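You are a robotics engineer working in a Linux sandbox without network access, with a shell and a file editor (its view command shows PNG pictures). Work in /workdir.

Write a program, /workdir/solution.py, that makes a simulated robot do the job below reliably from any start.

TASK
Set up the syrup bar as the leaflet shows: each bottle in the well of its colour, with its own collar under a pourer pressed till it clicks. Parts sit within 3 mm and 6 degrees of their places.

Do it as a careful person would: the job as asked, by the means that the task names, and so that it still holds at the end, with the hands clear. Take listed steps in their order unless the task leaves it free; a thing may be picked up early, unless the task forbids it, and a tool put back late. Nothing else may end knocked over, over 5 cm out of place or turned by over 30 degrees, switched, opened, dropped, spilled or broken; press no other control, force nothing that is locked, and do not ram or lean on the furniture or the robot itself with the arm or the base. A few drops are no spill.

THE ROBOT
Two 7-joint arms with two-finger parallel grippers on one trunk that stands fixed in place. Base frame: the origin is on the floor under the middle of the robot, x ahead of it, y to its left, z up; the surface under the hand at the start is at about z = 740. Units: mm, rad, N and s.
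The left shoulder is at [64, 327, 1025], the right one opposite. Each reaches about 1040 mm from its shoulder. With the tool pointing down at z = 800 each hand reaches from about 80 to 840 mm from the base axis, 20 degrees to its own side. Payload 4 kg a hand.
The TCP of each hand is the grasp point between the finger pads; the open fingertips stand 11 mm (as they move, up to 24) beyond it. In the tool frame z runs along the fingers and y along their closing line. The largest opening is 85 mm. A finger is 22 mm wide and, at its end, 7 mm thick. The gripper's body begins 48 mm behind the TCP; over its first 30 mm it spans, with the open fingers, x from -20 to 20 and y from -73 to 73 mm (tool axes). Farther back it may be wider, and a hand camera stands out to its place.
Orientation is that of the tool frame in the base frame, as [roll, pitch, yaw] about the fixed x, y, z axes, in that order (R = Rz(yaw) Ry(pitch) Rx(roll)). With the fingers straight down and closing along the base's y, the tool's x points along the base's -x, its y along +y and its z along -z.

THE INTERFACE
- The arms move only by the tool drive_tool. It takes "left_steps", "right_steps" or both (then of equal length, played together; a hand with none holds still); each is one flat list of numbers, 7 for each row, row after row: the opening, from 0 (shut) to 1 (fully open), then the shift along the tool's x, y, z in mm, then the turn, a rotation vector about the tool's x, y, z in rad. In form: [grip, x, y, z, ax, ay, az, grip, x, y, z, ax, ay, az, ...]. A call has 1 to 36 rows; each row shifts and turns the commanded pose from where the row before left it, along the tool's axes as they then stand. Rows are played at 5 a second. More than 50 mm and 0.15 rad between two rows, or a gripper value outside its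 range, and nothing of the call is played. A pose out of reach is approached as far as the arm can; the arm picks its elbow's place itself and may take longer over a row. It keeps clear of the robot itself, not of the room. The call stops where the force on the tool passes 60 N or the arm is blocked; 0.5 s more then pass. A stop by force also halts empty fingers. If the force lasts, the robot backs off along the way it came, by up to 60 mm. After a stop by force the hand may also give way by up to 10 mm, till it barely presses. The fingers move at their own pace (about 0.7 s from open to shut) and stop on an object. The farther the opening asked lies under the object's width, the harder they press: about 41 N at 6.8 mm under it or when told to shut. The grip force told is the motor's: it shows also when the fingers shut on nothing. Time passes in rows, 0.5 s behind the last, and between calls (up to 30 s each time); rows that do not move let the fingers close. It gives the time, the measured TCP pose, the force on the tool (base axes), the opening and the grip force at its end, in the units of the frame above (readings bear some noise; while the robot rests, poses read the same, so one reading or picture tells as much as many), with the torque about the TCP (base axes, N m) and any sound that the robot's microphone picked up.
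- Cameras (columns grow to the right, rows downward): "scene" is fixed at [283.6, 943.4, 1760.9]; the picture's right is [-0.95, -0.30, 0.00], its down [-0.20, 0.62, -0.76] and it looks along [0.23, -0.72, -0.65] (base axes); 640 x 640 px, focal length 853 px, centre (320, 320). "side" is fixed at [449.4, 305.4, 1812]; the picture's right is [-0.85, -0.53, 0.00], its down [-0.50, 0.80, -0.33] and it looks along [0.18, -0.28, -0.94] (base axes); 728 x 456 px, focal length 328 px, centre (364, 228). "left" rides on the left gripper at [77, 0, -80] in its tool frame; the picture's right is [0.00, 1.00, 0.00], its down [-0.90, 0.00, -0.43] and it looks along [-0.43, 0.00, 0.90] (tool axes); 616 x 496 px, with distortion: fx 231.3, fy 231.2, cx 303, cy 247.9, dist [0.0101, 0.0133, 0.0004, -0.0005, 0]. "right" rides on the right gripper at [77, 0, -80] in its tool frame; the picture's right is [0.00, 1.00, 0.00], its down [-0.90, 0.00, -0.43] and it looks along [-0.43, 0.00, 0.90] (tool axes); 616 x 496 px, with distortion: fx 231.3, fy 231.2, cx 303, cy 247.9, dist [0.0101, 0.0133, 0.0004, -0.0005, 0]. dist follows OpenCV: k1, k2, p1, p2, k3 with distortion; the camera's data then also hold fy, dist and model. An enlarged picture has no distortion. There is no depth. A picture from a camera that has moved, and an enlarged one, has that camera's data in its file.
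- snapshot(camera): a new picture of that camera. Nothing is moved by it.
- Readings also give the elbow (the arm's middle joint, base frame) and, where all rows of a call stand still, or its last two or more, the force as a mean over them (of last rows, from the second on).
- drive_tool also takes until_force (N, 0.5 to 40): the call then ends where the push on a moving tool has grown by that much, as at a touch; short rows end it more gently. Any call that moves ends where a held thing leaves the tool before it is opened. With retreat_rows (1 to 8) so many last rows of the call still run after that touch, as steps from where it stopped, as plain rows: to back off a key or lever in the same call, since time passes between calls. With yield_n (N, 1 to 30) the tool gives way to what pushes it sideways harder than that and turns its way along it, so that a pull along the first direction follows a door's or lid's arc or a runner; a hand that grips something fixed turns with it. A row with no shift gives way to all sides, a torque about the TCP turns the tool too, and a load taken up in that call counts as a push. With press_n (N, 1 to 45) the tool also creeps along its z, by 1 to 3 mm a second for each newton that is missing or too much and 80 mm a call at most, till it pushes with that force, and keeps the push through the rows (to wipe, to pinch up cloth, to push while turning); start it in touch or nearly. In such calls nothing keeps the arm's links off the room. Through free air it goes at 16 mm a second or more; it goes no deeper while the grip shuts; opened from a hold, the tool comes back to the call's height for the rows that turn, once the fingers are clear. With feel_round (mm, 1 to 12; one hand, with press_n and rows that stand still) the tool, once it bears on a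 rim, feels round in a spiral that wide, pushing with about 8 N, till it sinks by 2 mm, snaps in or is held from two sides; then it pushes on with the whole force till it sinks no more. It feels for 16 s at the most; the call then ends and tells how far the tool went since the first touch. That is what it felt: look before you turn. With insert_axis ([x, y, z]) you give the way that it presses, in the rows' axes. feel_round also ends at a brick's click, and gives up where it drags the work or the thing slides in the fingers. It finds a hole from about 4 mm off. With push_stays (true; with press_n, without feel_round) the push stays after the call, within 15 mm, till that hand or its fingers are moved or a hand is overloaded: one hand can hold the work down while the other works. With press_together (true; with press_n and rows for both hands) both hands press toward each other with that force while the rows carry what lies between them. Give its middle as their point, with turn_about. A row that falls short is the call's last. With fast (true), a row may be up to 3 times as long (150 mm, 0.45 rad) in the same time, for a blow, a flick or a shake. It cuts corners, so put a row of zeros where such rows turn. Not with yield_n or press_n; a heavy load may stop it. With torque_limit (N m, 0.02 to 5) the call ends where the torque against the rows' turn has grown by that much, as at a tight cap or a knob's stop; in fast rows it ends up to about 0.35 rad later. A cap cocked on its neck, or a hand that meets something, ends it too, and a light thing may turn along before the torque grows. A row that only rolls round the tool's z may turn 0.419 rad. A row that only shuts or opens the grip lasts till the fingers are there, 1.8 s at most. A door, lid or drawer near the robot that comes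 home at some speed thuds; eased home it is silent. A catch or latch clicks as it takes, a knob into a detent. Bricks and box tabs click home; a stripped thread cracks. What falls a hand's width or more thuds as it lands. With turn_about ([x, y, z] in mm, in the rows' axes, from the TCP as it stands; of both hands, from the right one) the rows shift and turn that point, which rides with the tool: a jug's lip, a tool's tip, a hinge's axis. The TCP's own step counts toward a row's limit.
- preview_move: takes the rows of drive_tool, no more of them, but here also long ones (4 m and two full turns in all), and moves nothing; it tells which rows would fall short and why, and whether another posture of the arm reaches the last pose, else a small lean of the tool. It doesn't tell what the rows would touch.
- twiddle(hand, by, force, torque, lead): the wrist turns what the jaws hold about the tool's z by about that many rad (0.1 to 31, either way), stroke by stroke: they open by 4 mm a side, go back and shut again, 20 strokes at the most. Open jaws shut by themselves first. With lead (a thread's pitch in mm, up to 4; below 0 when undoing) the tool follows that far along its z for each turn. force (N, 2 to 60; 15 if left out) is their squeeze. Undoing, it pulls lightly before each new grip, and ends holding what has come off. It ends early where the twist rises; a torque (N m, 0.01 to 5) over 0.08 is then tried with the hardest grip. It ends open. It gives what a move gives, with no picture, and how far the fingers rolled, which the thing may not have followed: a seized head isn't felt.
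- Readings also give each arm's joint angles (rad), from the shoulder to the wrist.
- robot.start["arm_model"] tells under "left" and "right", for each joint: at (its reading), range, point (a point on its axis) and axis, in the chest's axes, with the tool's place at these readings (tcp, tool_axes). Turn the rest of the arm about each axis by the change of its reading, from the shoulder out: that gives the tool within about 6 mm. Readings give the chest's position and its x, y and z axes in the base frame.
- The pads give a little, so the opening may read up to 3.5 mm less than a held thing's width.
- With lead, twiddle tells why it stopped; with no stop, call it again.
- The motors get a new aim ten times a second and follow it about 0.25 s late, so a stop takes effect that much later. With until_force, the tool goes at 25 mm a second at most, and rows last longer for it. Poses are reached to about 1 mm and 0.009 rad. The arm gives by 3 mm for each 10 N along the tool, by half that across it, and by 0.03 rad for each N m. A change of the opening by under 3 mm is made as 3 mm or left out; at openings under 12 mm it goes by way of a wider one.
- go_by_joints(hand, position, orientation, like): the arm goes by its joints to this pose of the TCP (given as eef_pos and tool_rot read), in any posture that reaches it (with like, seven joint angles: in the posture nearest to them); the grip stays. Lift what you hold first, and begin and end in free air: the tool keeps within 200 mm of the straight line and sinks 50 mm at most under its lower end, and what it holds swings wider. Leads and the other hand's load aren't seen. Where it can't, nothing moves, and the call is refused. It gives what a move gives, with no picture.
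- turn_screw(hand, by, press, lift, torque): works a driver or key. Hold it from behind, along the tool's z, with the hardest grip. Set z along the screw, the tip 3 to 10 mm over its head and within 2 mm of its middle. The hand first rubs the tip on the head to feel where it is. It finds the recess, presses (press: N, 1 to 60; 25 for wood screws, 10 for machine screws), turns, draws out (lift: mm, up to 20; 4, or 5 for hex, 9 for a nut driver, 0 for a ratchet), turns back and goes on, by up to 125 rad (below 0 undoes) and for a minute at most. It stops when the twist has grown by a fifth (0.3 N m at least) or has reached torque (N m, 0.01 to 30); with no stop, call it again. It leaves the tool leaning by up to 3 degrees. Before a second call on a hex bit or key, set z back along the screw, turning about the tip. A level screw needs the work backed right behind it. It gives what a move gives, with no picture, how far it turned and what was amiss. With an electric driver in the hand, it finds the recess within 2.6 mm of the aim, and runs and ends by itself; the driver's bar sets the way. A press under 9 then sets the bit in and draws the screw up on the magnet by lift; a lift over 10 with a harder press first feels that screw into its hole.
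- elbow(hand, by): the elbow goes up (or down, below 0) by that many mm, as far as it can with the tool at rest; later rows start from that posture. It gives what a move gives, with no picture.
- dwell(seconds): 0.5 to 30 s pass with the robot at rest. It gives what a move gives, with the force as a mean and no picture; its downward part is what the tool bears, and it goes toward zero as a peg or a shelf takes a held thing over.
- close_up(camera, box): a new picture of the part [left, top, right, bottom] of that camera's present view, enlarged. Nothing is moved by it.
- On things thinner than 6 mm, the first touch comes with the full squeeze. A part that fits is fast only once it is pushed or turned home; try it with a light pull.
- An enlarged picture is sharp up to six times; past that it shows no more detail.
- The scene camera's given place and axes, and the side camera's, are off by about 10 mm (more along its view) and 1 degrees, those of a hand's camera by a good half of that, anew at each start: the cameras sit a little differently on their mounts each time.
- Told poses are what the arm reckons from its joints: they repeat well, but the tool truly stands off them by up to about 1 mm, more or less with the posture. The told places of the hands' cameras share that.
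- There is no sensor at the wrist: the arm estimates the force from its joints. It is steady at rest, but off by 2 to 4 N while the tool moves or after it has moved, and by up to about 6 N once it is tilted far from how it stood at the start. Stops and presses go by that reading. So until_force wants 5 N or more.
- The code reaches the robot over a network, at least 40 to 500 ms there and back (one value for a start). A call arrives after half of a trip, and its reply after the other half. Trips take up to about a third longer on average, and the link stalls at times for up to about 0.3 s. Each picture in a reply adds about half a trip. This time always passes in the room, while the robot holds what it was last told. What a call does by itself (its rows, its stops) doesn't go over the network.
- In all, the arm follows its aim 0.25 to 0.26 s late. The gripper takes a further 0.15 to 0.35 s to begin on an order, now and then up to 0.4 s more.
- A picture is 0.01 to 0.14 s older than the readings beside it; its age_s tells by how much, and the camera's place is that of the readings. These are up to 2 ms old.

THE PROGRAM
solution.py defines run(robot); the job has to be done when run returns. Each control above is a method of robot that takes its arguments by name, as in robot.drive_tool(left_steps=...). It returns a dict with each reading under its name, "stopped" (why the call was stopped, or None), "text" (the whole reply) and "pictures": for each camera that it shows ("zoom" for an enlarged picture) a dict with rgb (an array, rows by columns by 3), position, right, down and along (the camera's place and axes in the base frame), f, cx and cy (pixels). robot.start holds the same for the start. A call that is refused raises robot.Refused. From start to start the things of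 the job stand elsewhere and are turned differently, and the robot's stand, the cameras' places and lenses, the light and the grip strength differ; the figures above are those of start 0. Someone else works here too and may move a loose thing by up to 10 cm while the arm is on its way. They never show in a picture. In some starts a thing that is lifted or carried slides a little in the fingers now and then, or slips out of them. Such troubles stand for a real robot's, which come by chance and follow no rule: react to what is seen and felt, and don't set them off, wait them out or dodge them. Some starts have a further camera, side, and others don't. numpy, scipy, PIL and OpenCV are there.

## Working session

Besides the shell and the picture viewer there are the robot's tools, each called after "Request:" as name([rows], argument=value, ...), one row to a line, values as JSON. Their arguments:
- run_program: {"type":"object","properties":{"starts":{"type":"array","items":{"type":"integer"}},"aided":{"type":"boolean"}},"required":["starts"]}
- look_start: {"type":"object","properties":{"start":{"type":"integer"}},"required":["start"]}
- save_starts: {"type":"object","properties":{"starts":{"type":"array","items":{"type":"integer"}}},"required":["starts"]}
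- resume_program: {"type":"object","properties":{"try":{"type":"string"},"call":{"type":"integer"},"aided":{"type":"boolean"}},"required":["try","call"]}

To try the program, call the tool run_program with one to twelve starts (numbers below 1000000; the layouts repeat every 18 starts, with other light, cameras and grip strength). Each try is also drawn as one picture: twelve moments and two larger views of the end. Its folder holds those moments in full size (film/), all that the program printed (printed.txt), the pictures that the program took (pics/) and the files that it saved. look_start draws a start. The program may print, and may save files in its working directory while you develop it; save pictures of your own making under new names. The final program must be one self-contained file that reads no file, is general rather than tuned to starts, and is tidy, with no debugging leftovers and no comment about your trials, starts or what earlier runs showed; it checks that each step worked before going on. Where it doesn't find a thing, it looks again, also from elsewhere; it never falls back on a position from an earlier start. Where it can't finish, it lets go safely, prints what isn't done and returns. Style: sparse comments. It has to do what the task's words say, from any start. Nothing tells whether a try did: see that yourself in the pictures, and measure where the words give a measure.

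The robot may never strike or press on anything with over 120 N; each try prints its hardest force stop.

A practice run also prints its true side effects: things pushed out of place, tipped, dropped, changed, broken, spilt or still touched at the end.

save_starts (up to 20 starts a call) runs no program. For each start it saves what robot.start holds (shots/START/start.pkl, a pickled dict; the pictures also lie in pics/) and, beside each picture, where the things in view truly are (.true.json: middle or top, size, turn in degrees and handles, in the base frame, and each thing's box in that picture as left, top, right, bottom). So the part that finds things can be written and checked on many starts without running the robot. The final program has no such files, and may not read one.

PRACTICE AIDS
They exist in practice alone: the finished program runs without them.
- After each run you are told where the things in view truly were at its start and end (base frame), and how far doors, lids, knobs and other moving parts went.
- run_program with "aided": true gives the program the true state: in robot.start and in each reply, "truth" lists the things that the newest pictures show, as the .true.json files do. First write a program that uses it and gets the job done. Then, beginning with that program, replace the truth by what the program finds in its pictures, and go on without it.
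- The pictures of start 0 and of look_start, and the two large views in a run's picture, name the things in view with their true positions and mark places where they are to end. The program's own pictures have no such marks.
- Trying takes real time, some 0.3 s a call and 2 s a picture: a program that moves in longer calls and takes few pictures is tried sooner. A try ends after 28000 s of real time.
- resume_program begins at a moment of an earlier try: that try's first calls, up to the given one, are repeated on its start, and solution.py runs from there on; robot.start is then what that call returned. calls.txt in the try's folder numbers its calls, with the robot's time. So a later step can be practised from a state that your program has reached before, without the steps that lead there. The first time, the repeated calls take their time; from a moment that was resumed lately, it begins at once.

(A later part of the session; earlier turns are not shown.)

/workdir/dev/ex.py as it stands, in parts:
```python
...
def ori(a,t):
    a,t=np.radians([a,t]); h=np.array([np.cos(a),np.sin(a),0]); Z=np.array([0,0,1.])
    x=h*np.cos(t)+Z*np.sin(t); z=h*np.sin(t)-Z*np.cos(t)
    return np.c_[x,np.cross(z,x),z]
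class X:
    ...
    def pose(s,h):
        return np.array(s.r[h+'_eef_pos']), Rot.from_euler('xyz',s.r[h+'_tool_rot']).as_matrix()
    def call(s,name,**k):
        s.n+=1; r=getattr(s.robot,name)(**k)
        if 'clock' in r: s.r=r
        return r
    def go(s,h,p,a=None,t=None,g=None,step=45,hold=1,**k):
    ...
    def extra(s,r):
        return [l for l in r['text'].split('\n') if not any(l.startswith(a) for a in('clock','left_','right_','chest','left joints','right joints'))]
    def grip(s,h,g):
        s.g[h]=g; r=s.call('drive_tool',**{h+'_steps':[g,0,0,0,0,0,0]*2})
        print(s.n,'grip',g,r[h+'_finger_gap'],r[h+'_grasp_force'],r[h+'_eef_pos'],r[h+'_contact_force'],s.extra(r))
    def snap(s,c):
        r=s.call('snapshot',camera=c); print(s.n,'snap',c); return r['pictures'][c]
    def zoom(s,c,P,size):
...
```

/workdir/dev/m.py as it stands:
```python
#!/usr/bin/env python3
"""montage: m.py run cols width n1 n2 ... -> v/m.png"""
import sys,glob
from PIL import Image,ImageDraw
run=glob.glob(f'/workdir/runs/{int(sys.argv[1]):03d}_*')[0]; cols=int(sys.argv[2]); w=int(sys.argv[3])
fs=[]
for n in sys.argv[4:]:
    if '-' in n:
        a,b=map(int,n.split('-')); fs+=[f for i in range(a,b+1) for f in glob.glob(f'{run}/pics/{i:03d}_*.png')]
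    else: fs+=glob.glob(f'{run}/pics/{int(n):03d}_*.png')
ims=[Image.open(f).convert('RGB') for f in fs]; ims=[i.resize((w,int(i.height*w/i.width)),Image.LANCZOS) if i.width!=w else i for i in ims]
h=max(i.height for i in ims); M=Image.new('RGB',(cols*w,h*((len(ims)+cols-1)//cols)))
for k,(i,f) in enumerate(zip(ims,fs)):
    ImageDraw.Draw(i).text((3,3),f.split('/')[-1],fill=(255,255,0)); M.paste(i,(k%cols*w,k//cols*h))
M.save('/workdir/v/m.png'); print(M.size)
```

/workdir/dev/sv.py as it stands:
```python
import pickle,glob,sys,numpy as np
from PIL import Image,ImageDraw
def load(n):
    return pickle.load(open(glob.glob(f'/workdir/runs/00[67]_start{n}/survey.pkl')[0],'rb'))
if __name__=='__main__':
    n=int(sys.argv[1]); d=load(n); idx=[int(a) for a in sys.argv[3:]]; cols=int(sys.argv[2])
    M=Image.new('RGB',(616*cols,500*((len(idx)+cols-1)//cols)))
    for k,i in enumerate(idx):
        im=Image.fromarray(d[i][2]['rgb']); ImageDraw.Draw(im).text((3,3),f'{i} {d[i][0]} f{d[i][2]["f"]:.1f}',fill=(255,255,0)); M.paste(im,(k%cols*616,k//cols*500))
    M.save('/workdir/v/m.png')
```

View /workdir/v/m.png

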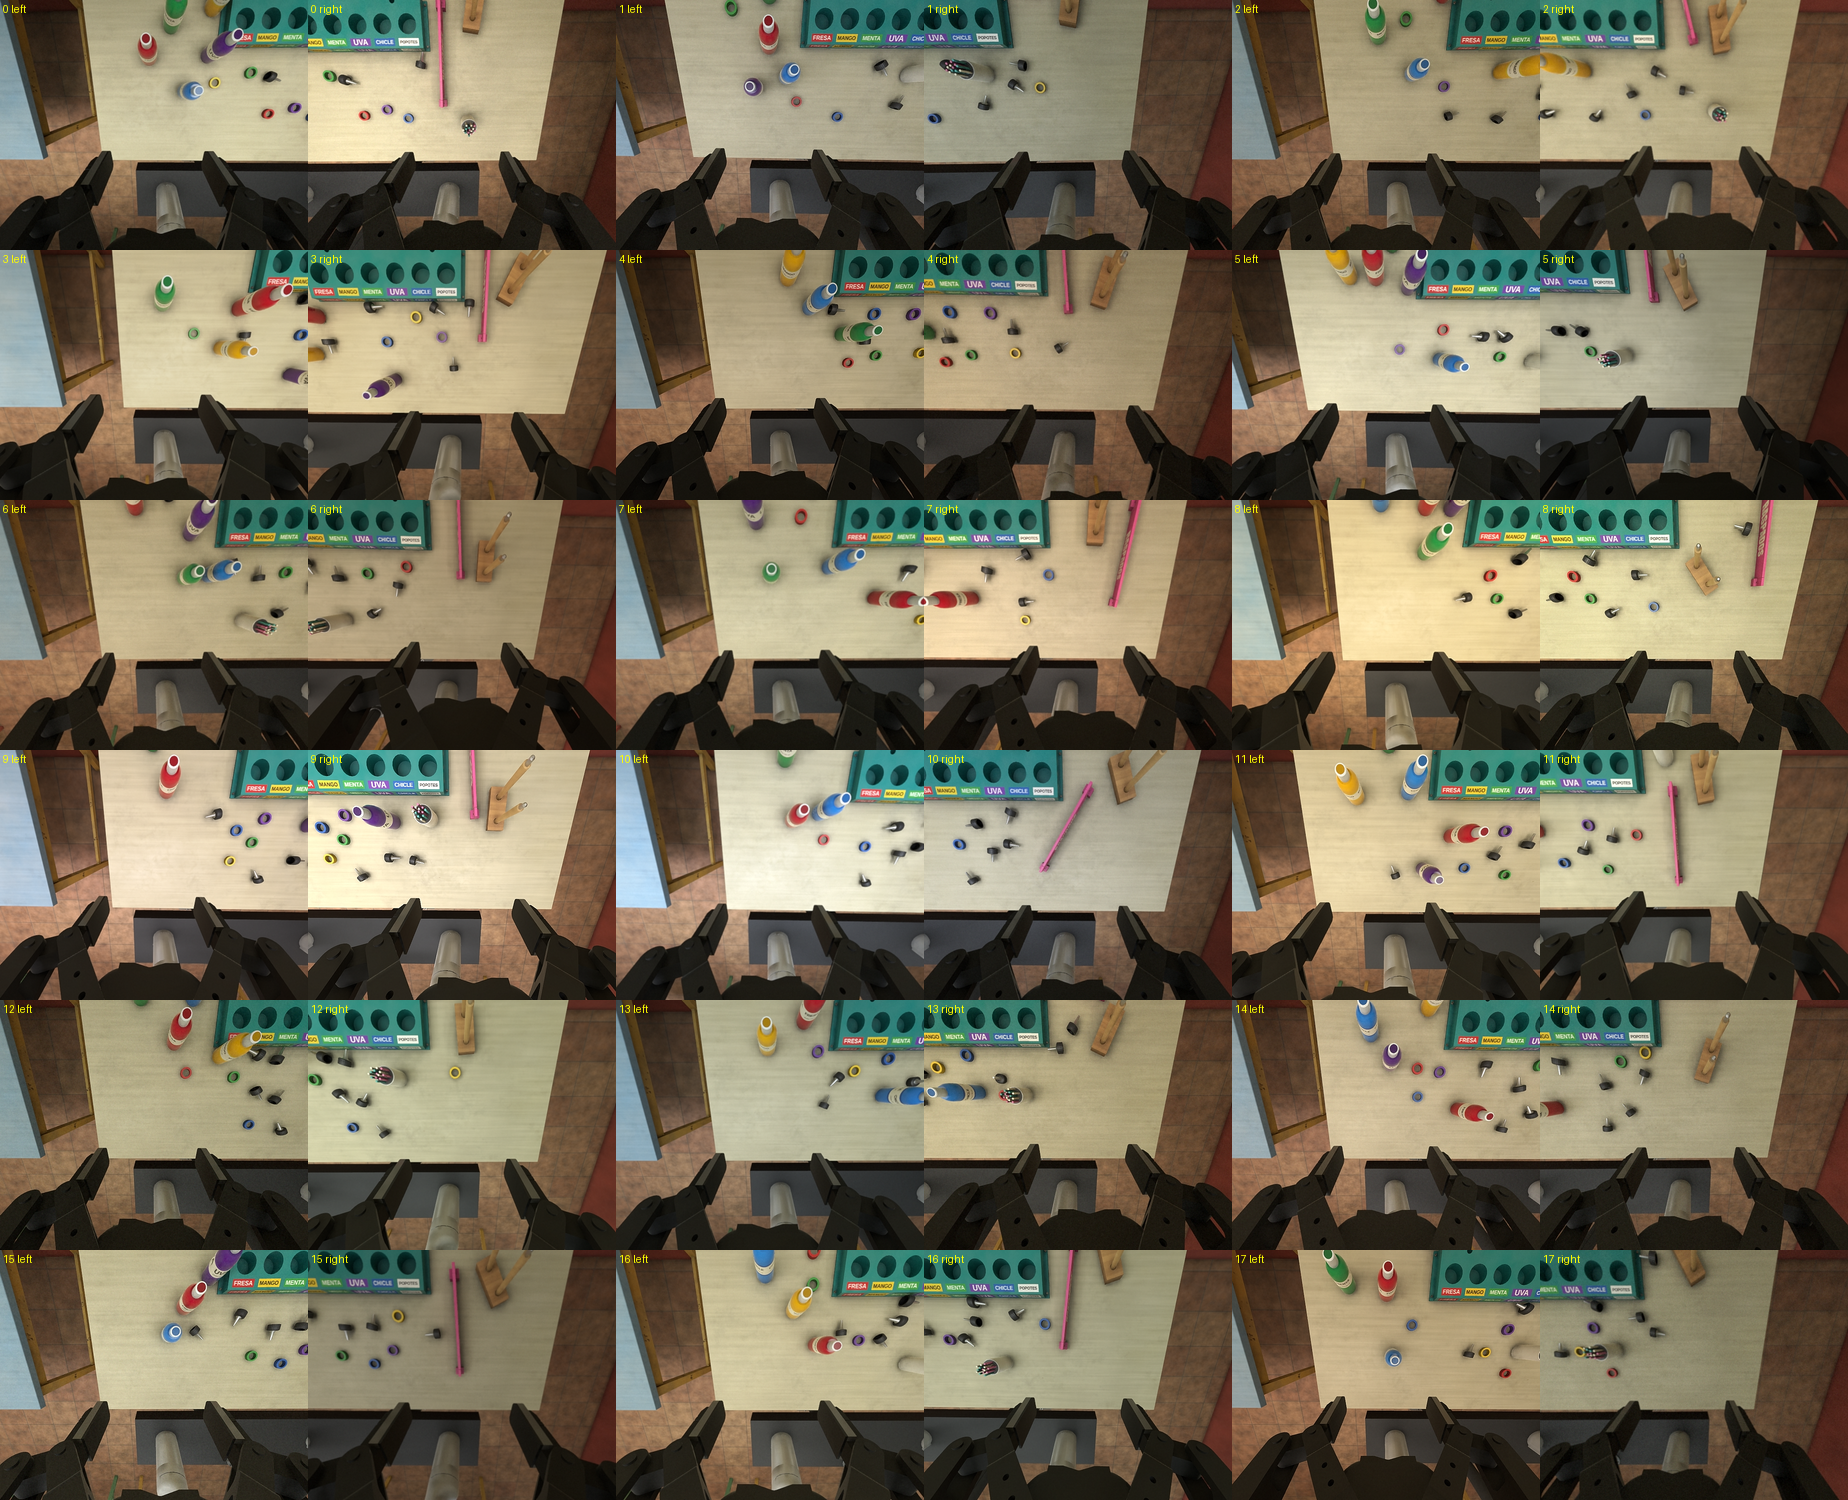

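```bash
cd /workdir; python3 dev/rackfit.py | tail -14; python3 - <<'E'
import pickle
s=pickle.load(open('/workdir/shots/0/start.pkl','rb'))
print(s.keys()); 
import json; print(json.dumps(s['arm_model'],default=lambda o:o.tolist())[:2500])
E
cat runs/005_start0/calls.txt | head -5; ls runs/005_start0
```

```text
  71.83 221.75] [ 3.82 -2.75 -5.65] [-0.38  0.1  -0.36]
1 2559 0.172 [680.61 -49.46   0.   775.02  72.    25.68  55.97 144.02   7.42 -61.83
  71.82 221.76] [ 3.8  -2.75 -5.65] [-0.38  0.1  -0.36]
010_zoom.png 379 [0.03 0.1 ] 0.146
016_zoom.png 205 [ 0.31 -0.18] 0.152
028_zoom.png 156 [ 0.29 -0.42] 0.117
034_zoom.png 226 [-0.13  0.18] 0.133
041_zoom.png 224 [-0.16  0.27] 0.137
047_zoom.png 211 [0.22 0.26] 0.138
053_zoom.png 211 [ 0.06 -0.08] 0.123
059_zoom.png 206 [ 0.02 -0.07] 0.122
060_zoom.png 59 [ 0.05 -0.02] 0.14
58_right.png 366 [-0.15 -0.05] 0.167
52_right.png 316 [-0.07 -0.1 ] 0.131
dict_keys(['stopped', 'text', 'clock', 'left_eef_pos', 'left_tool_rot', 'left_contact_force', 'left_ft_torque', 'left_finger_gap', 'left_grasp_force', 'left_joint angles', 'left_elbow', 'right_eef_pos', 'right_tool_rot', 'right_contact_force', 'right_ft_torque', 'right_finger_gap', 'right_grasp_force', 'right_joint angles', 'right_elbow', 'chest position', 'chest axes', 'pictures', 'arm_model'])
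{"left": {"at": [2.23926, -0.37437, 1.55648, 1.62543, 0.37629, 1.52297, 2.44014], "range": [[-3.05433, 3.05433], [-2.19911, 2.19911], [-3.05433, 3.05433], [0.03491, 2.53073], [-3.05433, 3.05433], [-2.04204, 2.04204], [-3.05433, 3.05433]], "point": [[60.0, 330.0, -128.4], [64.2, 326.7, 0.0], [116.9, 383.1, 195.8], [160.8, 438.9, 393.9], [316.1, 299.9, 386.8], [396.9, 231.5, 382.0], [397.2, 231.3, 214.5]], "axis": [[0.0, 0.0, -1.0], [0.7848, -0.6197, 0.0], [0.2267, 0.287, 0.9307], [0.5879, 0.7216, -0.3657], [0.763, -0.6448, -0.0455], [0.6455, 0.7638, 0.0015], [0.0027, -0.0003, -1.0]], "slides": [false, false, false, false, false, false, false], "tcp": [397.6, 231.3, 72.5], "tool_axes": [[-1.0, 0.0003, -0.0027], [0.0003, 1.0, -0.0003], [0.0027, -0.0003, -1.0]]}, "right": {"at": [0.26965, 0.37158, -0.41609, 1.26624, 0.14783, 1.5331, 2.47558], "range": [[-3.05433, 3.05433], [-2.19911, 2.19911], [-3.05433, 3.05433], [0.03491, 2.53073], [-3.05433, 3.05433], [-2.04204, 2.04204], [-3.05433, 3.05433]], "point": [[60.0, -330.0, -128.4], [61.4, -335.2, 0.0], [136.8, -321.0, 196.0], [206.5, -295.6, 393.0], [366.4, -162.0, 386.1], [449.6, -96.5, 382.2], [449.6, -96.3, 214.7]], "axis": [[0.0, 0.0, 1.0], [-0.2665, 0.9638, 0.0], [-0.35, -0.0968, -0.9317], [-0.6067, 0.7813, 0.1468], [-0.7858, -0.6173, 0.0374], [-0.6177, 0.7864, -0.0004], [-0.0005, 0.0001, 1.0]], "slides": [false, false, false, false, false, false, false], "tcp": [449.6, -96.4, 72.7], "tool_axes": [[-1.0, 0.0001, -0.0005], [0.0001, 1.0, -0.0001], [0.0005, -0.0001, -1.0]]}}
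1 7.8 s go_by_joints
2 15.6 s go_by_joints
3 17.8 s drive_tool
4 18.7 s drive_tool
5 19.5 s drive_tool
calls.txt
film
film.png
pics
printed.txt
solution.py
```

```bash
cd /workdir; cat > dev/kin.py <<'E'
import numpy as np
from scipy.spatial.transform import Rotation as Rot
UP=np.array([0,0,1.])
def unit(v): return v/np.maximum(np.linalg.norm(v,axis=-1,keepdims=True),1e-9)
def dot(a,b): return (a*b).sum(-1)
def posture(S,p,R):
    z=R[...,2]; W=p-310*z; D=W-S; d=np.linalg.norm(D,axis=-1); e=D/d[...,None]
    a=(420**2-314**2+d*d)/(2*d); h=np.sqrt(np.maximum(420**2-a*a,0)); up=unit(UP-e*e[...,2:])
    E=S+a[...,None]*e+h[...,None]*up; f=unit(W-E); n=np.cross(up,e); m=unit(np.cross(f,z))
    ang=lambda a,b,ax: np.degrees(np.arctan2(dot(np.cross(a,b),ax),dot(a,b)))
    return d,E,ang(n,m,f),np.degrees(np.arccos(dot(f,z).clip(-1,1))),ang(m,-R[...,1],z)
E
python3 - <<'E'
import sys; sys.path.insert(0,'/workdir/dev')
from sv import *; from kin import *; from ex import ori
for n in (0,12):
  for h,k,p,r in load(n):
    if k!='wide': continue
    s=1 if h=='left' else -1
    d,E,q5,q6,q7=posture(np.array([60,330*s,1025.]),np.array(r[h+'_eef_pos']),Rot.from_euler('xyz',r[h+'_tool_rot']).as_matrix())
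    print(h,round(d),E.round(),r[h+'_elbow'],np.round([q5,q6,q7]),np.degrees(r[h+'_joint angles']).round())
for s in (1,-1):
  for y in (130,-158):
    print('arm',s,'y',y)
    for b in range(-60,61,15):
        d,E,q5,q6,q7=posture(np.array([60,330*s,1025.]),np.array([680,y,900.]),ori(b+180,-45)); print('  ',b,round(d),np.round([q5,q6,q7]))
E
```

```text
left 482 [  59.  330. 1445.] [58.0, 336.2, 1445.9] [-1. 71.  9.] [ 12.  -1.  21. 100.  -1.  70.   9.]
left 613 [ 268.  359. 1389.] [276.1, 320.0, 1386.0] [ 0. 61. -2.] [  4.  31.  22.  68. -14.  61.   7.]
left 536 [ 148.  263. 1430.] [143.1, 257.2, 1431.0] [  3.  66. -14.] [ 44.  15.   9.  88.   0.  66. -11.]
left 623 [ 298.  239. 1359.] [290.9, 221.0, 1358.9] [ 1. 50. -1.] [27. 37. 11. 65. -9. 50.  5.]
left 672 [ 357.  248. 1310.] [370.0, 287.0, 1306.0] [-20.  83.  87.] [  9.  48. -17.  48.  -7.  82.  81.]
left 708 [ 344.  142. 1271.] [324.0, 108.0, 1266.0] [   8.   96. -103.] [ 41.  55.  30.  33. -16.  97. -94.]
left 408 [ 191.  197. 1401.] [81.9, 64.0, 1349.9] [ 108.   30. -133.] [ 87.  39.  62. 116.  36.  -8. -74.]
right 482 [  59. -330. 1445.] [58.1, -335.1, 1446.0] [ 1. 71. -9.] [ -4.  -0.   6. 100.  -1.  71.  10.]
right 613 [ 268. -358. 1389.] [269.1, -354.9, 1389.0] [-1. 61.  2.] [-5. 30.  4. 68. -2. 60. -0.]
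right 520 [ 135. -282. 1435.] [145.9, -298.0, 1435.0] [-2. 65.  9.] [ 24.  13. -11.  91.   5.  65. -12.]
right 597 [ 287. -287. 1376.] [292.0, -310.0, 1374.9] [  6.  47. -12.] [ 6. 34. -8. 72.  0. 47.  8.]
right 656 [ 351. -299. 1326.] [367.1, -376.1, 1309.0] [ 20.  84. -97.] [ -7.  48. -34.  54.   4.  82.  83.]
right 660 [ 321. -204. 1329.] [307.9, -174.9, 1327.2] [-8. 84. 97.] [ 33.  44.  18.  53.  -4.  84. -90.]
right 351 [ 182. -251. 1419.] [90.9, -37.0, 1326.0] [-132.   26.  149.] [ 86.  43.  82. 127.  55. -31. -88.]
left 483 [  61.  330. 1445.] [60.0, 336.0, 1446.0] [-2. 71. 10.] [-22.   0. -12.  99.  -1.  71.  10.]
left 613 [ 268.  359. 1389.] [264.9, 382.0, 1389.2] [ 1. 61. -2.] [-13.  30.  -8.  68.   6.  61.  -6.]
left 537 [ 148.  262. 1430.] [175.0, 293.1, 1427.9] [  3.  66. -14.] [ 21.  17. -23.  87.  11.  67. -21.]
left 621 [ 297.  240. 1360.] [316.1, 283.8, 1355.0] [ 0. 49. -1.] [ 11.  39. -19.  65.  17.  50. -11.]
left 673 [ 358.  247. 1309.] [397.1, 337.0, 1276.9] [-20.  84.  86.] [  0.  54. -47.  47.  17.  83.  69.]
left 708 [ 344.  142. 1271.] [345.1, 144.0, 1272.1] [   8.   97. -103.] [  34.   54.    2.   32.    6.   96. -102.]
left 536 [ 284.  260. 1373.] [344.2, 394.9, 1329.1] [-49.  33.  74.] [-11.  45. -51.  86.  24.  26.  18.]
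right 483 [  60. -330. 1445.] [58.8, -334.8, 1445.9] [  2.  71. -10.] [-3. -0.  6. 99. -2. 71. 10.]
right 613 [ 268. -359. 1389.] [268.9, -356.1, 1389.1] [-1. 61.  2.] [-6. 30.  5. 68. -3. 61. -0.]
right 520 [ 136. -281. 1435.] [147.0, -297.9, 1435.0] [-2. 65.  9.] [ 24.  13. -11.  91.   5.  65. -11.]
right 597 [ 286. -287. 1377.] [291.0, -310.1, 1376.0] [  6.  47. -12.] [ 6. 34. -8. 72.  1. 47.  8.]
right 654 [ 350. -298. 1328.] [365.8, -375.0, 1311.0] [ 20.  83. -97.] [ -7.  48. -34.  54.   4.  81.  83.]
right 664 [ 325. -203. 1325.] [312.1, -174.8, 1324.0] [-8. 86. 96.] [ 33.  45.  18.  52.  -4.  85. -89.]
right 516 [ 278. -307. 1383.] [309.1, -447.9, 1342.9] [ 54.  39. -87.] [-24.  42. -50.  91.   5.  27.  42.]
arm 1 y 130
   -60 519 [-67.  41. -70.]
   -45 477 [-83.  27. -68.]
   -30 450 [-112.   14.  -54.]
   -15 443 [158.   8.  19.]
   0 458 [98. 19. 62.]
   15 491 [76. 32. 69.]
   30 538 [62. 47. 70.]
   45 593 [53. 62. 69.]
   60 649 [46. 78. 68.]
arm 1 y -158
   -60 599 [ -53.   26. -108.]
   -45 580 [ -34.   12. -140.]
   -30 581 [ 38.  13. 134.]
   -15 601 [ 53.  28. 107.]
   0 638 [51. 44. 97.]
   15 687 [47. 63. 94.]
   30 742 [45. 91. 99.]
   45 799 [ 45. 101.  88.]
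   60 854 [ 44. 111.  78.]
arm -1 y 130
   -60 832 [-44. 110. -79.]
   -45 777 [-45. 101. -89.]
   -30 720 [-45.  81. -91.]
   -15 665 [-49.  59. -90.]
   0 617 [-54.  41. -95.]
   15 582 [ -57.   25. -103.]
   30 563 [ -41.   10. -133.]
   45 564 [ 46.  11. 126.]
   60 585 [ 57.  27. 102.]
arm -1 y -158
   -60 633 [-47.  75. -67.]
   -45 576 [-54.  59. -68.]
   -30 523 [-65.  44. -69.]
   -15 477 [-80.  30. -67.]
   0 446 [-106.   17.  -57.]
   15 435 [-176.    8.   -3.]
   30 445 [109.  16.  55.]
   45 475 [81. 29. 67.]
   60 519 [66. 43. 69.]
```

```bash
cd /workdir; cat > solution.py <<'E'
import sys; sys.path.insert(0,'/workdir/dev')
from ex import *
def run(robot):
    x=X(robot); W=np.array([680.6,130.5])
    for h,s in(('left',1),('right',-1)):
        x.go(h,[*x.pose(h)[0][:2],1110])
        r=x.call('go_by_joints',hand=h,position=[420,380*s,1090],orientation=list(Rot.from_matrix(ori(0,10)).as_euler('xyz')),like=[0,.2,0,1.7,0,.9,0]); x.az[h]=0
    h='left'
    def tcp(P,a,t,e): return np.array(P)-ori(a,t)[:,2]*e
    B=[592,401,740+138]
    x.go(h,tcp(B,0,15,12)+[0,0,60],0,15,g=.55); x.go(h,tcp(B,0,15,12),step=25); x.grip(h,0); x.snap(h)
    x.go(h,tcp(B,0,15,12)+[0,0,170],step=35); print(x.call('dwell',seconds=.5)['text']); x.snap(h)
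    T=np.array([*W,878])
    x.go(h,tcp(T,-10,15,12)+[0,0,170],-10,step=35); x.go(h,tcp(T,-10,15,12)+[0,0,45],step=30); x.snap(h); x.zoom('scene',[*W,830],260)
    x.go(h,tcp(T,-10,15,12)+[0,0,-4],step=5,until_force=8,hold=0); print(tcp(T,-10,15,12)); print(x.call('dwell',seconds=.5)['text'])
    x.grip(h,.55); x.go(h,tcp(T,-10,15,12)+[0,0,60]); x.zoom(h,[*W,888],120); x.zoom('scene',[*W,830],260)
    C=[406,-26,746]
    x.go(h,tcp(C,-20,0,18.5)+[0,0,220],-20,0,g=.7); x.go(h,tcp(C,-20,0,18.5)+[0,0,50]); x.zoom(h,C,100); x.go(h,tcp(C,-20,0,18.5),step=25); x.grip(h,0); x.snap(h)
    x.go(h,tcp(C,-20,0,18.5)+[0,0,220]); x.zoom(h,x.pose(h)[0]+[0,0,-18.5],90)
    T=np.array([*W,740+5+122+6])
    x.go(h,tcp(T,-10,0,18.5)+[0,0,90],-10); x.go(h,tcp(T,-10,0,18.5)+[0,0,36],step=25); x.zoom(h,[*W,893],100)
    x.go(h,tcp(T,-10,0,18.5)+[0,0,-5],step=5,until_force=8,hold=0); print(tcp(T,-10,0,18.5)); print(x.call('dwell',seconds=.5)['text'])
    x.grip(h,.7); x.go(h,tcp(T,-10,0,18.5)+[0,0,70]); x.zoom(h,[*W,888],100); x.zoom('scene',[*W,860],200)
    x.go(h,[430,480,1130],20,10)
    h='right'; s=np.array([np.cos(np.radians(-109)),np.sin(np.radians(-109)),0]); b=np.array([526,-8,756])-24*s
    P=tcp(b+8.8*s+[0,0,-6.2],71,45,23); z=ori(71,45)[:,2]
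    x.go(h,P+[0,0,200],71,45,g=.65); x.go(h,P-z*50); x.zoom(h,b+s*20,100); x.go(h,P,step=20); x.grip(h,0); x.snap(h)
    x.go(h,P+[0,0,250]); x.zoom(h,x.pose(h)[0]+z*15,90); print(x.n)
    R=ori(71,45); off=R.T@(b-P); print('bottom in tool',off)
    x.go(h,[560,0,1020],110,0); x.go(h,[600,80,1000],165,-45)
    R=ori(165,-45); T=np.array([*W,740+5+148])-R@off
    x.go(h,T+[0,0,40]); x.go(h,T+[0,0,10],step=20); x.snap(h); x.zoom(h,[*W,895],100); x.zoom('scene',[*W,880],200); print(T)
    x.go(h,T+[0,0,-20],step=4,until_force=6,hold=0); print(x.call('dwell',seconds=.5)['text']); x.zoom(h,[*W,895],100)
E
```

```text
(no output)
```

Request:
run_program(starts=[0])

```text
start 0: the program ran to its end; ended at 81 s after 57 calls; force stops 0; side effects: sy pourer0 is still touched; picture: runs/009_start0/film.png
truly, at the start (base frame, mm): red syrup bottle middle [592.0, 401.0, 814.0], turned 172.0 degrees; red collar middle [406.0, -26.0, 746.0], turned -107.0 degrees; yellow syrup bottle middle [726.0, 210.0, 814.0], turned -117.0 degrees; yellow collar middle [513.0, 179.0, 746.0], turned -40.0 degrees; green syrup bottle middle [682.0, 332.0, 814.0], turned -12.0 degrees; green collar middle [544.0, 64.0, 746.0], turned 39.0 degrees; purple syrup bottle middle [598.0, 209.0, 814.0], turned -128.0 degrees; purple collar middle [428.0, -114.0, 746.0], turned 27.0 degrees; blue syrup bottle middle [485.0, 279.0, 814.0], turned 131.0 degrees; blue collar middle [395.0, -188.0, 746.0], turned -6.0 degrees; white straw cup middle [382.0, -409.0, 800.0], turned 101.0 degrees; sign post middle [696.0, -419.0, 844.0], turned -99.0 degrees; sign post middle [761.0, -429.0, 844.0], turned -99.0 degrees; pink sign middle [595.0, -324.0, 765.0], turned 179.0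 degrees; black pourer middle [526.0, -8.0, 756.0], turned -109.0 degrees; black pourer middle [797.0, 91.0, 756.0], turned -11.0 degrees
truly, at the end (base frame, mm): red syrup bottle middle [680.0, 130.0, 820.0], turned 153.0 degrees; red collar middle [680.0, 131.0, 874.0], turned -97.0 degrees; yellow syrup bottle middle [726.0, 210.0, 814.0], turned -117.0 degrees; yellow collar middle [513.0, 179.0, 746.0], turned -40.0 degrees; green syrup bottle middle [682.0, 332.0, 814.0], turned -12.0 degrees; green collar middle [544.0, 64.0, 746.0], turned 39.0 degrees; purple syrup bottle middle [598.0, 209.0, 814.0], turned -128.0 degrees; purple collar middle [428.0, -114.0, 746.0], turned 27.0 degrees; blue syrup bottle middle [485.0, 279.0, 814.0], turned 131.0 degrees; blue collar middle [395.0, -188.0, 746.0], turned -6.0 degrees; white straw cup middle [382.0, -409.0, 800.0], turned 101.0 degrees; sign post middle [696.0, -419.0, 844.0], turned -99.0 degrees; sign post middle [761.0, -429.0, 844.0], turned -99.0 degrees; pink sign middle [595.0, -324.0, 765.0], turned 179.0 degrees; black pourer middle [681.0, 130.0, 917.0], turned 165.0 degrees; black pourer middle [797.0, 91.0, 756.0], turned -11.0 degrees
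28153172e+02 8.28738948e-01 1.00649340e+03] 3.53 times; it has an f, cx and cy of its own
47
bottom in tool [1.06066017e+01 1.95593131e-14 2.48384776e+01]
48 right [ 560.    0. 1020.] 110 0 err [ 0.1  0.1 -1.1] [-0.002  0.002  0.002] None [0.489, 0.756, -0.239, 0.843, 0.162, 1.553, 1.251] F [1.7, 0.2, -0.5] gap 31.7 40.9 []
49 right [ 600.   80. 1000.] 165 -45 err [ 0.1  0.3 -0.3] [ 0.003  0.003 -0.002] None [0.916, 0.733, -0.073, 1.225, 0.916, 1.082, 1.504] F [0.2, 1.4, -0.2] gap 31.7 40.4 []
50 right [670.9 133.1 958.1] 165.0 -44.8 err [-0.5 -0.3  0.5] [ 0.001 -0.003 -0.001] None [0.885, 0.991, -0.082, 0.833, 0.887, 1.141, 1.644] F [0.9, 0.2, 0.7] gap 31.7 40.3 []
51 right [670.9 133.1 928.1] 164.9 -45.0 err [ 1.   0.2 -0.2] [-0.003  0.003  0.006] None [0.885, 1.018, -0.07, 0.873, 0.899, 1.087, 1.588] F [0.4, -0.2, 1.6] gap 31.7 41.0 []
52 snap right
53 zoom right [np.float64(680.6), np.float64(130.5), 895] 3.34 times; it has an f, cx and cy of its own
54 zoom scene [np.float64(680.6), np.float64(130.5), 880] 4.67 times; it has an f, cx and cy of its own
[670.87944798 133.10461406 918.06345597]
55 right [670.9 133.1 898.1] 164.8 -44.8 err [ 0.5  0.3 20.1] [ 0.003 -0.003 -0.001] stopped in row 6 (right hand): the force on the tool changed by as much as was asked; the commanded pose now lies on the row's line, as far along as the tool got [0.89, 1.031, -0.063, 0.878, 0.904, 1.08, 1.576] F [0.0, -0.5, 1.6] gap 31.7 40.7 ["stopped in row 6 (right hand): the force on the tool changed by as much as was asked; the commanded pose now lies on the row's line, as far along as the tool got"]
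clock: 81.1
left_eef_pos: [429.2, 479.4, 1128.4]
left_tool_rot: [3.136, -0.171, 0.346]
left_contact_force: [-0.3, -0.2, -0.7]
left_mean force: [-0.34, -0.17, -0.7]
left_ft_torque: [0.05, 0.02, 0.02]
left_finger_gap: 59.5
left_grasp_force: 0.2
left_joint angles: [0.052, 0.068, 0.494, 1.545, -0.054, 1.367, 0.099]
left_elbow: [92.0, 335.0, 1444.2]
right_eef_pos: [671.3, 133.2, 918.4]
right_tool_rot: [-3.14, 0.785, 2.878]
right_contact_force: [0.2, -0.6, 1.4]
right_mean force: [0.1, -0.49, 1.31]
right_ft_torque: [-0.01, 0.18, -0.1]
right_finger_gap: 31.7
right_grasp_force: 41.2
right_joint angles: [0.89, 1.03, -0.063, 0.881, 0.906, 1.079, 1.574]
right_elbow: [290.9, -52.9, 1242.1]
chest position: [-0.1, -0.1, 1024.7]
chest axes: [[1.0, 0.0, 0.0], [0.0, 1.0, 0.0], [0.0, 0.0, 1.0]]
57 zoom right [np.float64(680.6), np.float64(130.5), 895] 3.27 times; it has an f, cx and cy of its own
```

```bash
cd /workdir; grep -v '^\(left_\|right_\|chest\|clock\)' runs/009_start0/printed.txt | cut -c1-330 | head -48; ls runs/009_start0/pics; grep -n 'mean force' runs/009_start0/printed.txt
```

```text
1 left [ 397.7  231.3 1110. ] 180.0 -0.2 err [-0.2 -0.3  0.2] [ 0.001  0.    -0.   ] None [2.238, -0.368, 1.545, 1.588, 0.372, 1.56, 2.447] F [-0.4, -0.3, -0.9] gap 85.2 0.1 []
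3 right [ 449.6  -96.5 1110. ] 180.0 0.0 err [0.  0.  0.1] [ 0.001 -0.     0.   ] None [0.272, 0.37, -0.417, 1.227, 0.148, 1.573, 2.478] F [0.2, -0.7, 0.7] gap 85.2 0.1 []
5 left [588.9 401.  949.6] 0 15 err [-0.5  0.2 -0.8] [-0.004 -0.004 -0.   ] None [0.066, 0.456, 0.333, 1.651, -0.279, 0.822, 0.384] F [0.9, 1.6, -0.7] gap 47.3 0.0 []
6 left [588.9 401.  889.6] -0.1 14.8 err [ 0.  -0.4  0.1] [-0.003 -0.    -0.001] None [0.033, 0.534, 0.286, 1.737, -0.328, 0.658, 0.435] F [-0.6, 1.4, -0.2] gap 47.3 0.1 []
7 grip 0 23.5 41.2 [588.9, 400.6, 890.0] [-0.5, 1.5, -0.1] []
8 snap left
9 left [ 588.9  401.  1059.6] -0.1 14.9 err [ 0.3 -0.3  0.2] [ 0.003 -0.004  0.001] None [0.084, 0.363, 0.354, 1.414, -0.197, 1.14, 0.295] F [0.1, 0.2, -4.0] gap 23.5 40.5 []
11 snap left
12 left [ 677.5  131.  1059.6] -10 14.7 err [ 0.7 -0.2 -0.1] [ 0.002  0.002 -0.001] None [0.454, 0.658, 0.284, 0.922, -0.157, 1.323, -0.058] F [-0.3, 1.8, -2.9] gap 23.5 40.1 []
13 left [677.5 131.  934.6] -9.9 14.8 err [-0.1  0.2 -0.4] [ 0.002 -0.    -0.002] None [0.476, 0.719, 0.286, 1.22, -0.192, 0.97, -0.023] F [-0.2, 0.2, -3.3] gap 23.5 40.9 []
14 snap left
15 zoom scene [np.float64(680.6), np.float64(130.5), 830] 3.70 times; it has an f, cx and cy of its own
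16 left [677.5 131.  885.6] -9.8 14.8 err [ 0.4  0.8 37.7] [-0.001 -0.     0.   ] stopped in row 4 (left hand): the force on the tool changed by as much as was asked; the commanded pose now lies on the row's line, as far along as the tool got [0.473, 0.73, 0.279, 1.237, -0.194, 0.942, -0.019] F [-0.2, 1.0, -3.0] gap 23.5 40.9 ["
[677.54135597 131.03932147 889.59110992]
18 grip 0.55 46.8 0.0 [677.6, 131.2, 922.8] [-0.4, 1.0, -0.7] []
19 left [677.5 131.  949.6] -9.8 14.8 err [ 0.1  0.2 -0.1] [-0.001 -0.    -0.   ] None [0.475, 0.707, 0.284, 1.194, -0.185, 1.009, -0.03] F [-0.5, 0.6, -0.7] gap 46.8 0.0 []
20 zoom left [np.float64(680.6), np.float64(130.5), 888] 3.67 times; it has an f, cx and cy of its own
21 zoom scene [np.float64(680.6), np.float64(130.5), 830] 3.70 times; it has an f, cx and cy of its own
22 left [406.  -26.  984.5] -20 0 err [-1.2  0.5  0.1] [-0.002 -0.     0.002] None [0.916, 0.489, 0.188, 1.419, -0.094, 1.243, -0.367] F [-0.1, 0.9, 0.5] gap 60.0 0.1 []
23 left [406.  -26.  814.5] -20.1 0.0 err [0.4 0.9 0. ] [-0.002 -0.001 -0.   ] None [0.899, 0.707, 0.168, 1.651, -0.155, 0.798, -0.312] F [0.1, -0.3, 0.3] gap 60.0 0.0 []
24 zoom left [406, -26, 746] 4.47 times; it has an f, cx and cy of its own
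25 left [406.  -26.  764.5] -20.1 -0.1 err [ 0.  -0.1 -0.3] [ 0.004 -0.003  0.   ] None [0.894, 0.798, 0.152, 1.67, -0.168, 0.689, -0.305] F [0.6, 0.0, 1.1] gap 60.0 0.1 []
26 grip 0 36.0 40.6 [406.3, -26.2, 764.2] [0.5, -0.1, 1.3] []
27 snap left
28 left [406.  -26.  984.5] -20.1 -0.2 err [-0.5  0.4  0.5] [-0.002  0.004 -0.   ] None [0.929, 0.49, 0.211, 1.415, -0.106, 1.246, -0.358] F [-0.4, 1.0, 0.3] gap 36.0 40.7 []
29 zoom left [405.5 -25.6 966.5] 3.61 times; it has an f, cx and cy of its own
30 left [680.6 130.5 981.5] -10 0.0 err [-0.5  0.6  0.3] [0.004 0.    0.001] None [0.377, 0.93, 0.246, 0.599, -0.194, 1.627, -0.063] F [0.4, 1.2, 0.1] gap 36.0 40.8 []
31 left [680.6 130.5 927.5] -10.1 -0.0 err [ 0.4 -0.7  0.1] [ 0.002  0.    -0.   ] None [0.398, 0.942, 0.265, 0.749, -0.213, 1.468, -0.042] F [-0.1, 1.1, 0.9] gap 36.0 40.4 []
32 zoom left [np.float64(680.6), np.float64(130.5), 893] 3.65 times; it has an f, cx and cy of its own
33 left [680.6 130.5 886.5] -10.1 0.0 err [-0.1  0.1  5.7] [-0.005  0.003  0.   ] stopped in row 9 (left hand): the force on the tool changed by as much as was asked; the commanded pose now lies on the row's line, as far along as the tool got [0.398, 0.956, 0.255, 0.836, -0.216, 1.367, -0.03] F [0.5, -0.3, 2.6] gap 36.0 40.5 ["s
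[680.6 130.5 891.5]
35 grip 0.7 59.5 0.1 [680.7, 130.5, 892.2] [0.8, -0.3, 1.7] []
36 left [680.6 130.5 961.5] -10.1 0.2 err [ 0.1  0.4 -0.1] [ 0.004 -0.005 -0.   ] None [0.386, 0.934, 0.257, 0.66, -0.202, 1.567, -0.052] F [-0.4, 0.0, 0.2] gap 59.5 0.1 []
37 zoom left [np.float64(680.6), np.float64(130.5), 888] 4.57 times; it has an f, cx and cy of its own
38 zoom scene [np.float64(680.6), np.float64(130.5), 860] 4.78 times; it has an f, cx and cy of its own
39 left [ 430.  480. 1130.] 20 10 err [-1.8 -0.1 -1.4] [-0.006 -0.002  0.002] None [0.051, 0.066, 0.496, 1.546, -0.054, 1.367, 0.101] F [0.0, -0.1, -0.1] gap 59.5 0.0 []
40 right [525.7  -9.  966.1] 71 45 err [-0.4  0.2  0.3] [-0.001 -0.     0.003] None [-0.18, 0.55, -0.66, 1.869, -0.752, 0.405, 1.555] F [0.9, 1.3, 0.9] gap 55.2 0.2 []
41 right [514.1 -42.4 801.4] 70.8 45.0 err [0.6 0.4 0.4] [0.    0.004 0.001] None [-0.396, 1.075, -0.932, 2.032, -0.66, -0.096, 1.874] F [1.3, -1.0, 0.5] gap 55.2 0.0 []
42 zoom right [527.30227262  -4.2179257  756.        ] 4.31 times; it has an f, cx and cy of its own
43 right [525.7  -9.  766.1] 70.8 45.2 err [ 0.  -0.2 -0.4] [ 0.001 -0.002  0.001] None [-0.309, 1.187, -0.922, 1.962, -0.623, -0.171, 1.866] F [1.0, -1.1, 2.1] gap 55.2 0.1 []
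44 grip 0 31.7 40.7 [525.6, -9.3, 765.9] [1.1, -1.2, 2.1] []
45 snap right
46 right [ 525.7   -9.  1016.1] 70.8 45.1 err [-1.  -0.2  1. ] [ 0.001 -0.002 -0.009] None [-0.133, 0.435, -0.572, 1.801, -0.723, 0.559, 1.454] F [1.3, -0.5, 0.1] gap 31.7 40.9 []
47 zoom right [5.28153172e+02 8.28738948e-01 1.00649340e+03] 3.53 times; it has an f, cx and cy of its own
47
bottom in tool [1.06066017e+01 1.95593131e-14 2.48384776e+01]
48 right [ 560.    0. 1020.] 110 0 err [ 0.1  0.1 -1.1] [-0.002  0.002  0.002] None [0.489, 0.756, -0.239, 0.843, 0.162, 1.553, 1.251] F [1.7, 0.2, -0.5] gap 31.7 40.9 []
49 right [ 600.   80. 1000.] 165 -45 err [ 0.1  0.3 -0.3] [ 0.003  0.003 -0.002] None [0.916, 0.733, -0.073, 1.225, 0.916, 1.082, 1.504] F [0.2, 1.4, -0.2] gap 31.7 40.4 []
000_left.json
000_left.png
000_right.json
000_right.png
000_scene.json
000_scene.png
000_side.json
000_side.png
010_left.json
010_left.png
014_left.json
014_left.png
018_left.json
018_left.png
019_zoom.json
019_zoom.png
025_zoom.json
025_zoom.png
026_zoom.json
026_zoom.png
029_zoom.json
029_zoom.png
033_left.json
033_left.png
035_zoom.json
035_zoom.png
039_zoom.json
039_zoom.png
045_zoom.json
045_zoom.png
046_zoom.json
046_zoom.png
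051_zoom.json
051_zoom.png
055_right.json
055_right.png
057_zoom.json
057_zoom.png
064_right.json
064_right.png
065_zoom.json
065_zoom.png
066_zoom.json
066_zoom.png
069_zoom.json
069_zoom.png
12:left_mean force: [0.13, 0.09, -4.1]
21:right_mean force: [-0.74, 1.38, 2.11]
40:left_mean force: [-0.26, 0.98, -2.95]
49:right_mean force: [0.68, 0.69, 1.18]
78:left_mean force: [0.6, -0.18, 2.16]
87:right_mean force: [-0.01, 0.03, -0.56]
123:left_mean force: [-0.34, -0.17, -0.7]
132:right_mean force: [0.1, -0.49, 1.31]
```

```bash
cd /workdir; python3 dev/m.py 9 4 460 14 18 19 25 35 39 45 51 57 65 66 69
```

```text
(1840, 1380)
```

View /workdir/v/m.png

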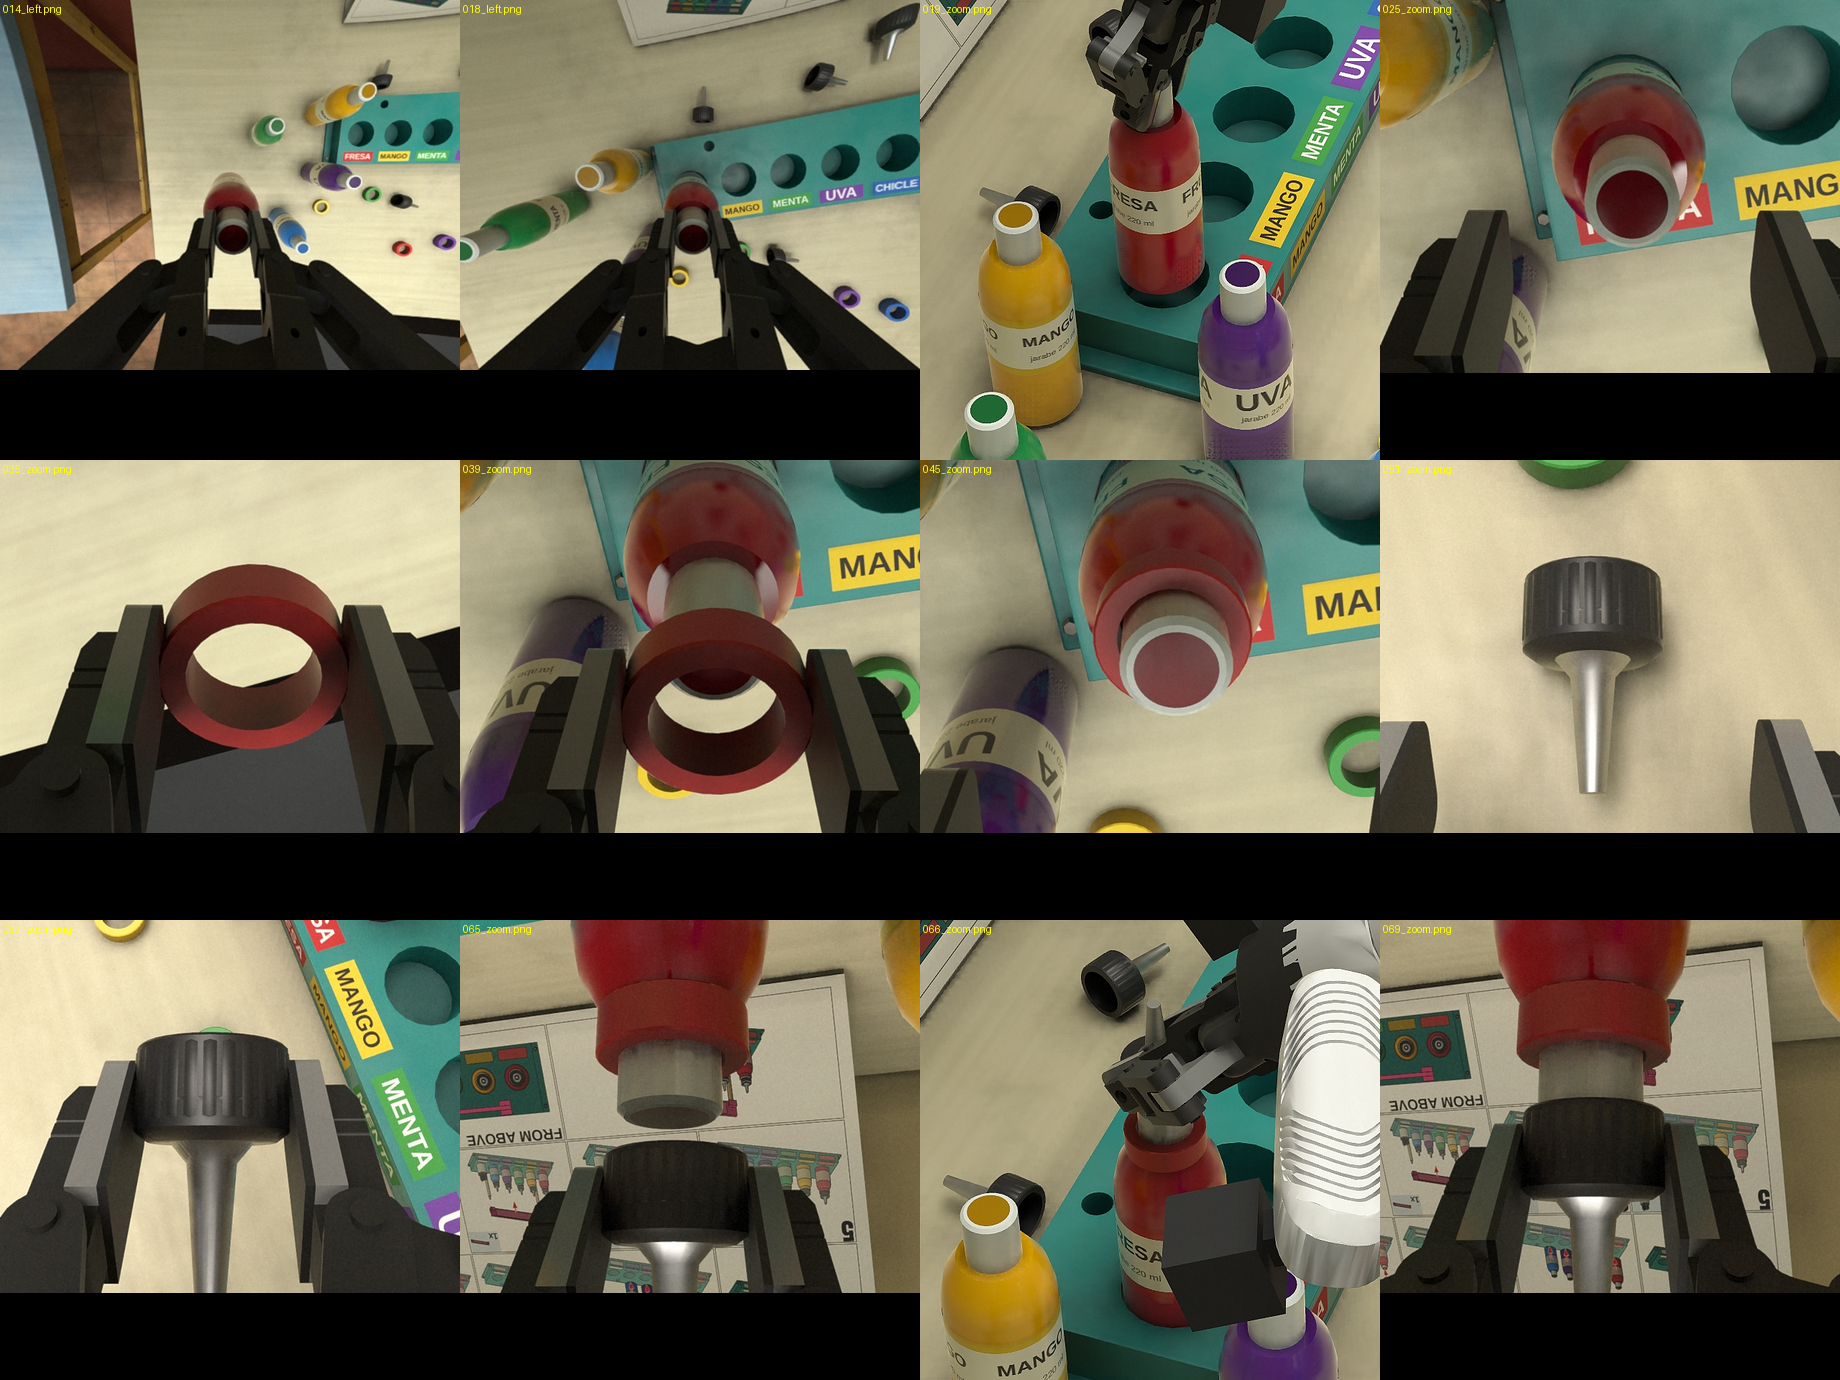

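```bash
cd /workdir; cat > solution.py <<'E'
import sys; sys.path.insert(0,'/workdir/dev')
from ex import *
def run(robot):
    x=X(robot); W=np.array([680.6,130.5]); h='right'; x.g[h]=0; x.az[h]=165
    def press(h,n,rows,**k):
        p,R=x.pose(h); t=x.r['clock']
        r=x.call('drive_tool',**{h+'_steps':[x.g[h],0,0,0,0,0,0]*rows},press_n=n,insert_axis=list(R.T@[0,0,-1]),**k)
        print('press',n,k,round(r['clock']-t,1),r[h+'_eef_pos'],r[h+'_tool_rot'],r[h+'_contact_force'],r[h+'_finger_gap'],r['stopped'],x.extra(r))
    press(h,10,8); x.zoom(h,[*W,895],100)
    press(h,20,8); x.zoom(h,[*W,895],100)
    press(h,32,8); x.zoom(h,[*W,895],100)
    press(h,45,8); x.zoom(h,[*W,895],100)
    x.grip(h,.6); x.zoom(h,[*W,895],100); p,R=x.pose(h)
    x.go(h,p-R[:,2]*50); x.zoom(h,[*W,895],100); x.zoom('scene',[*W,880],200)
E
```

```text
(no output)
```

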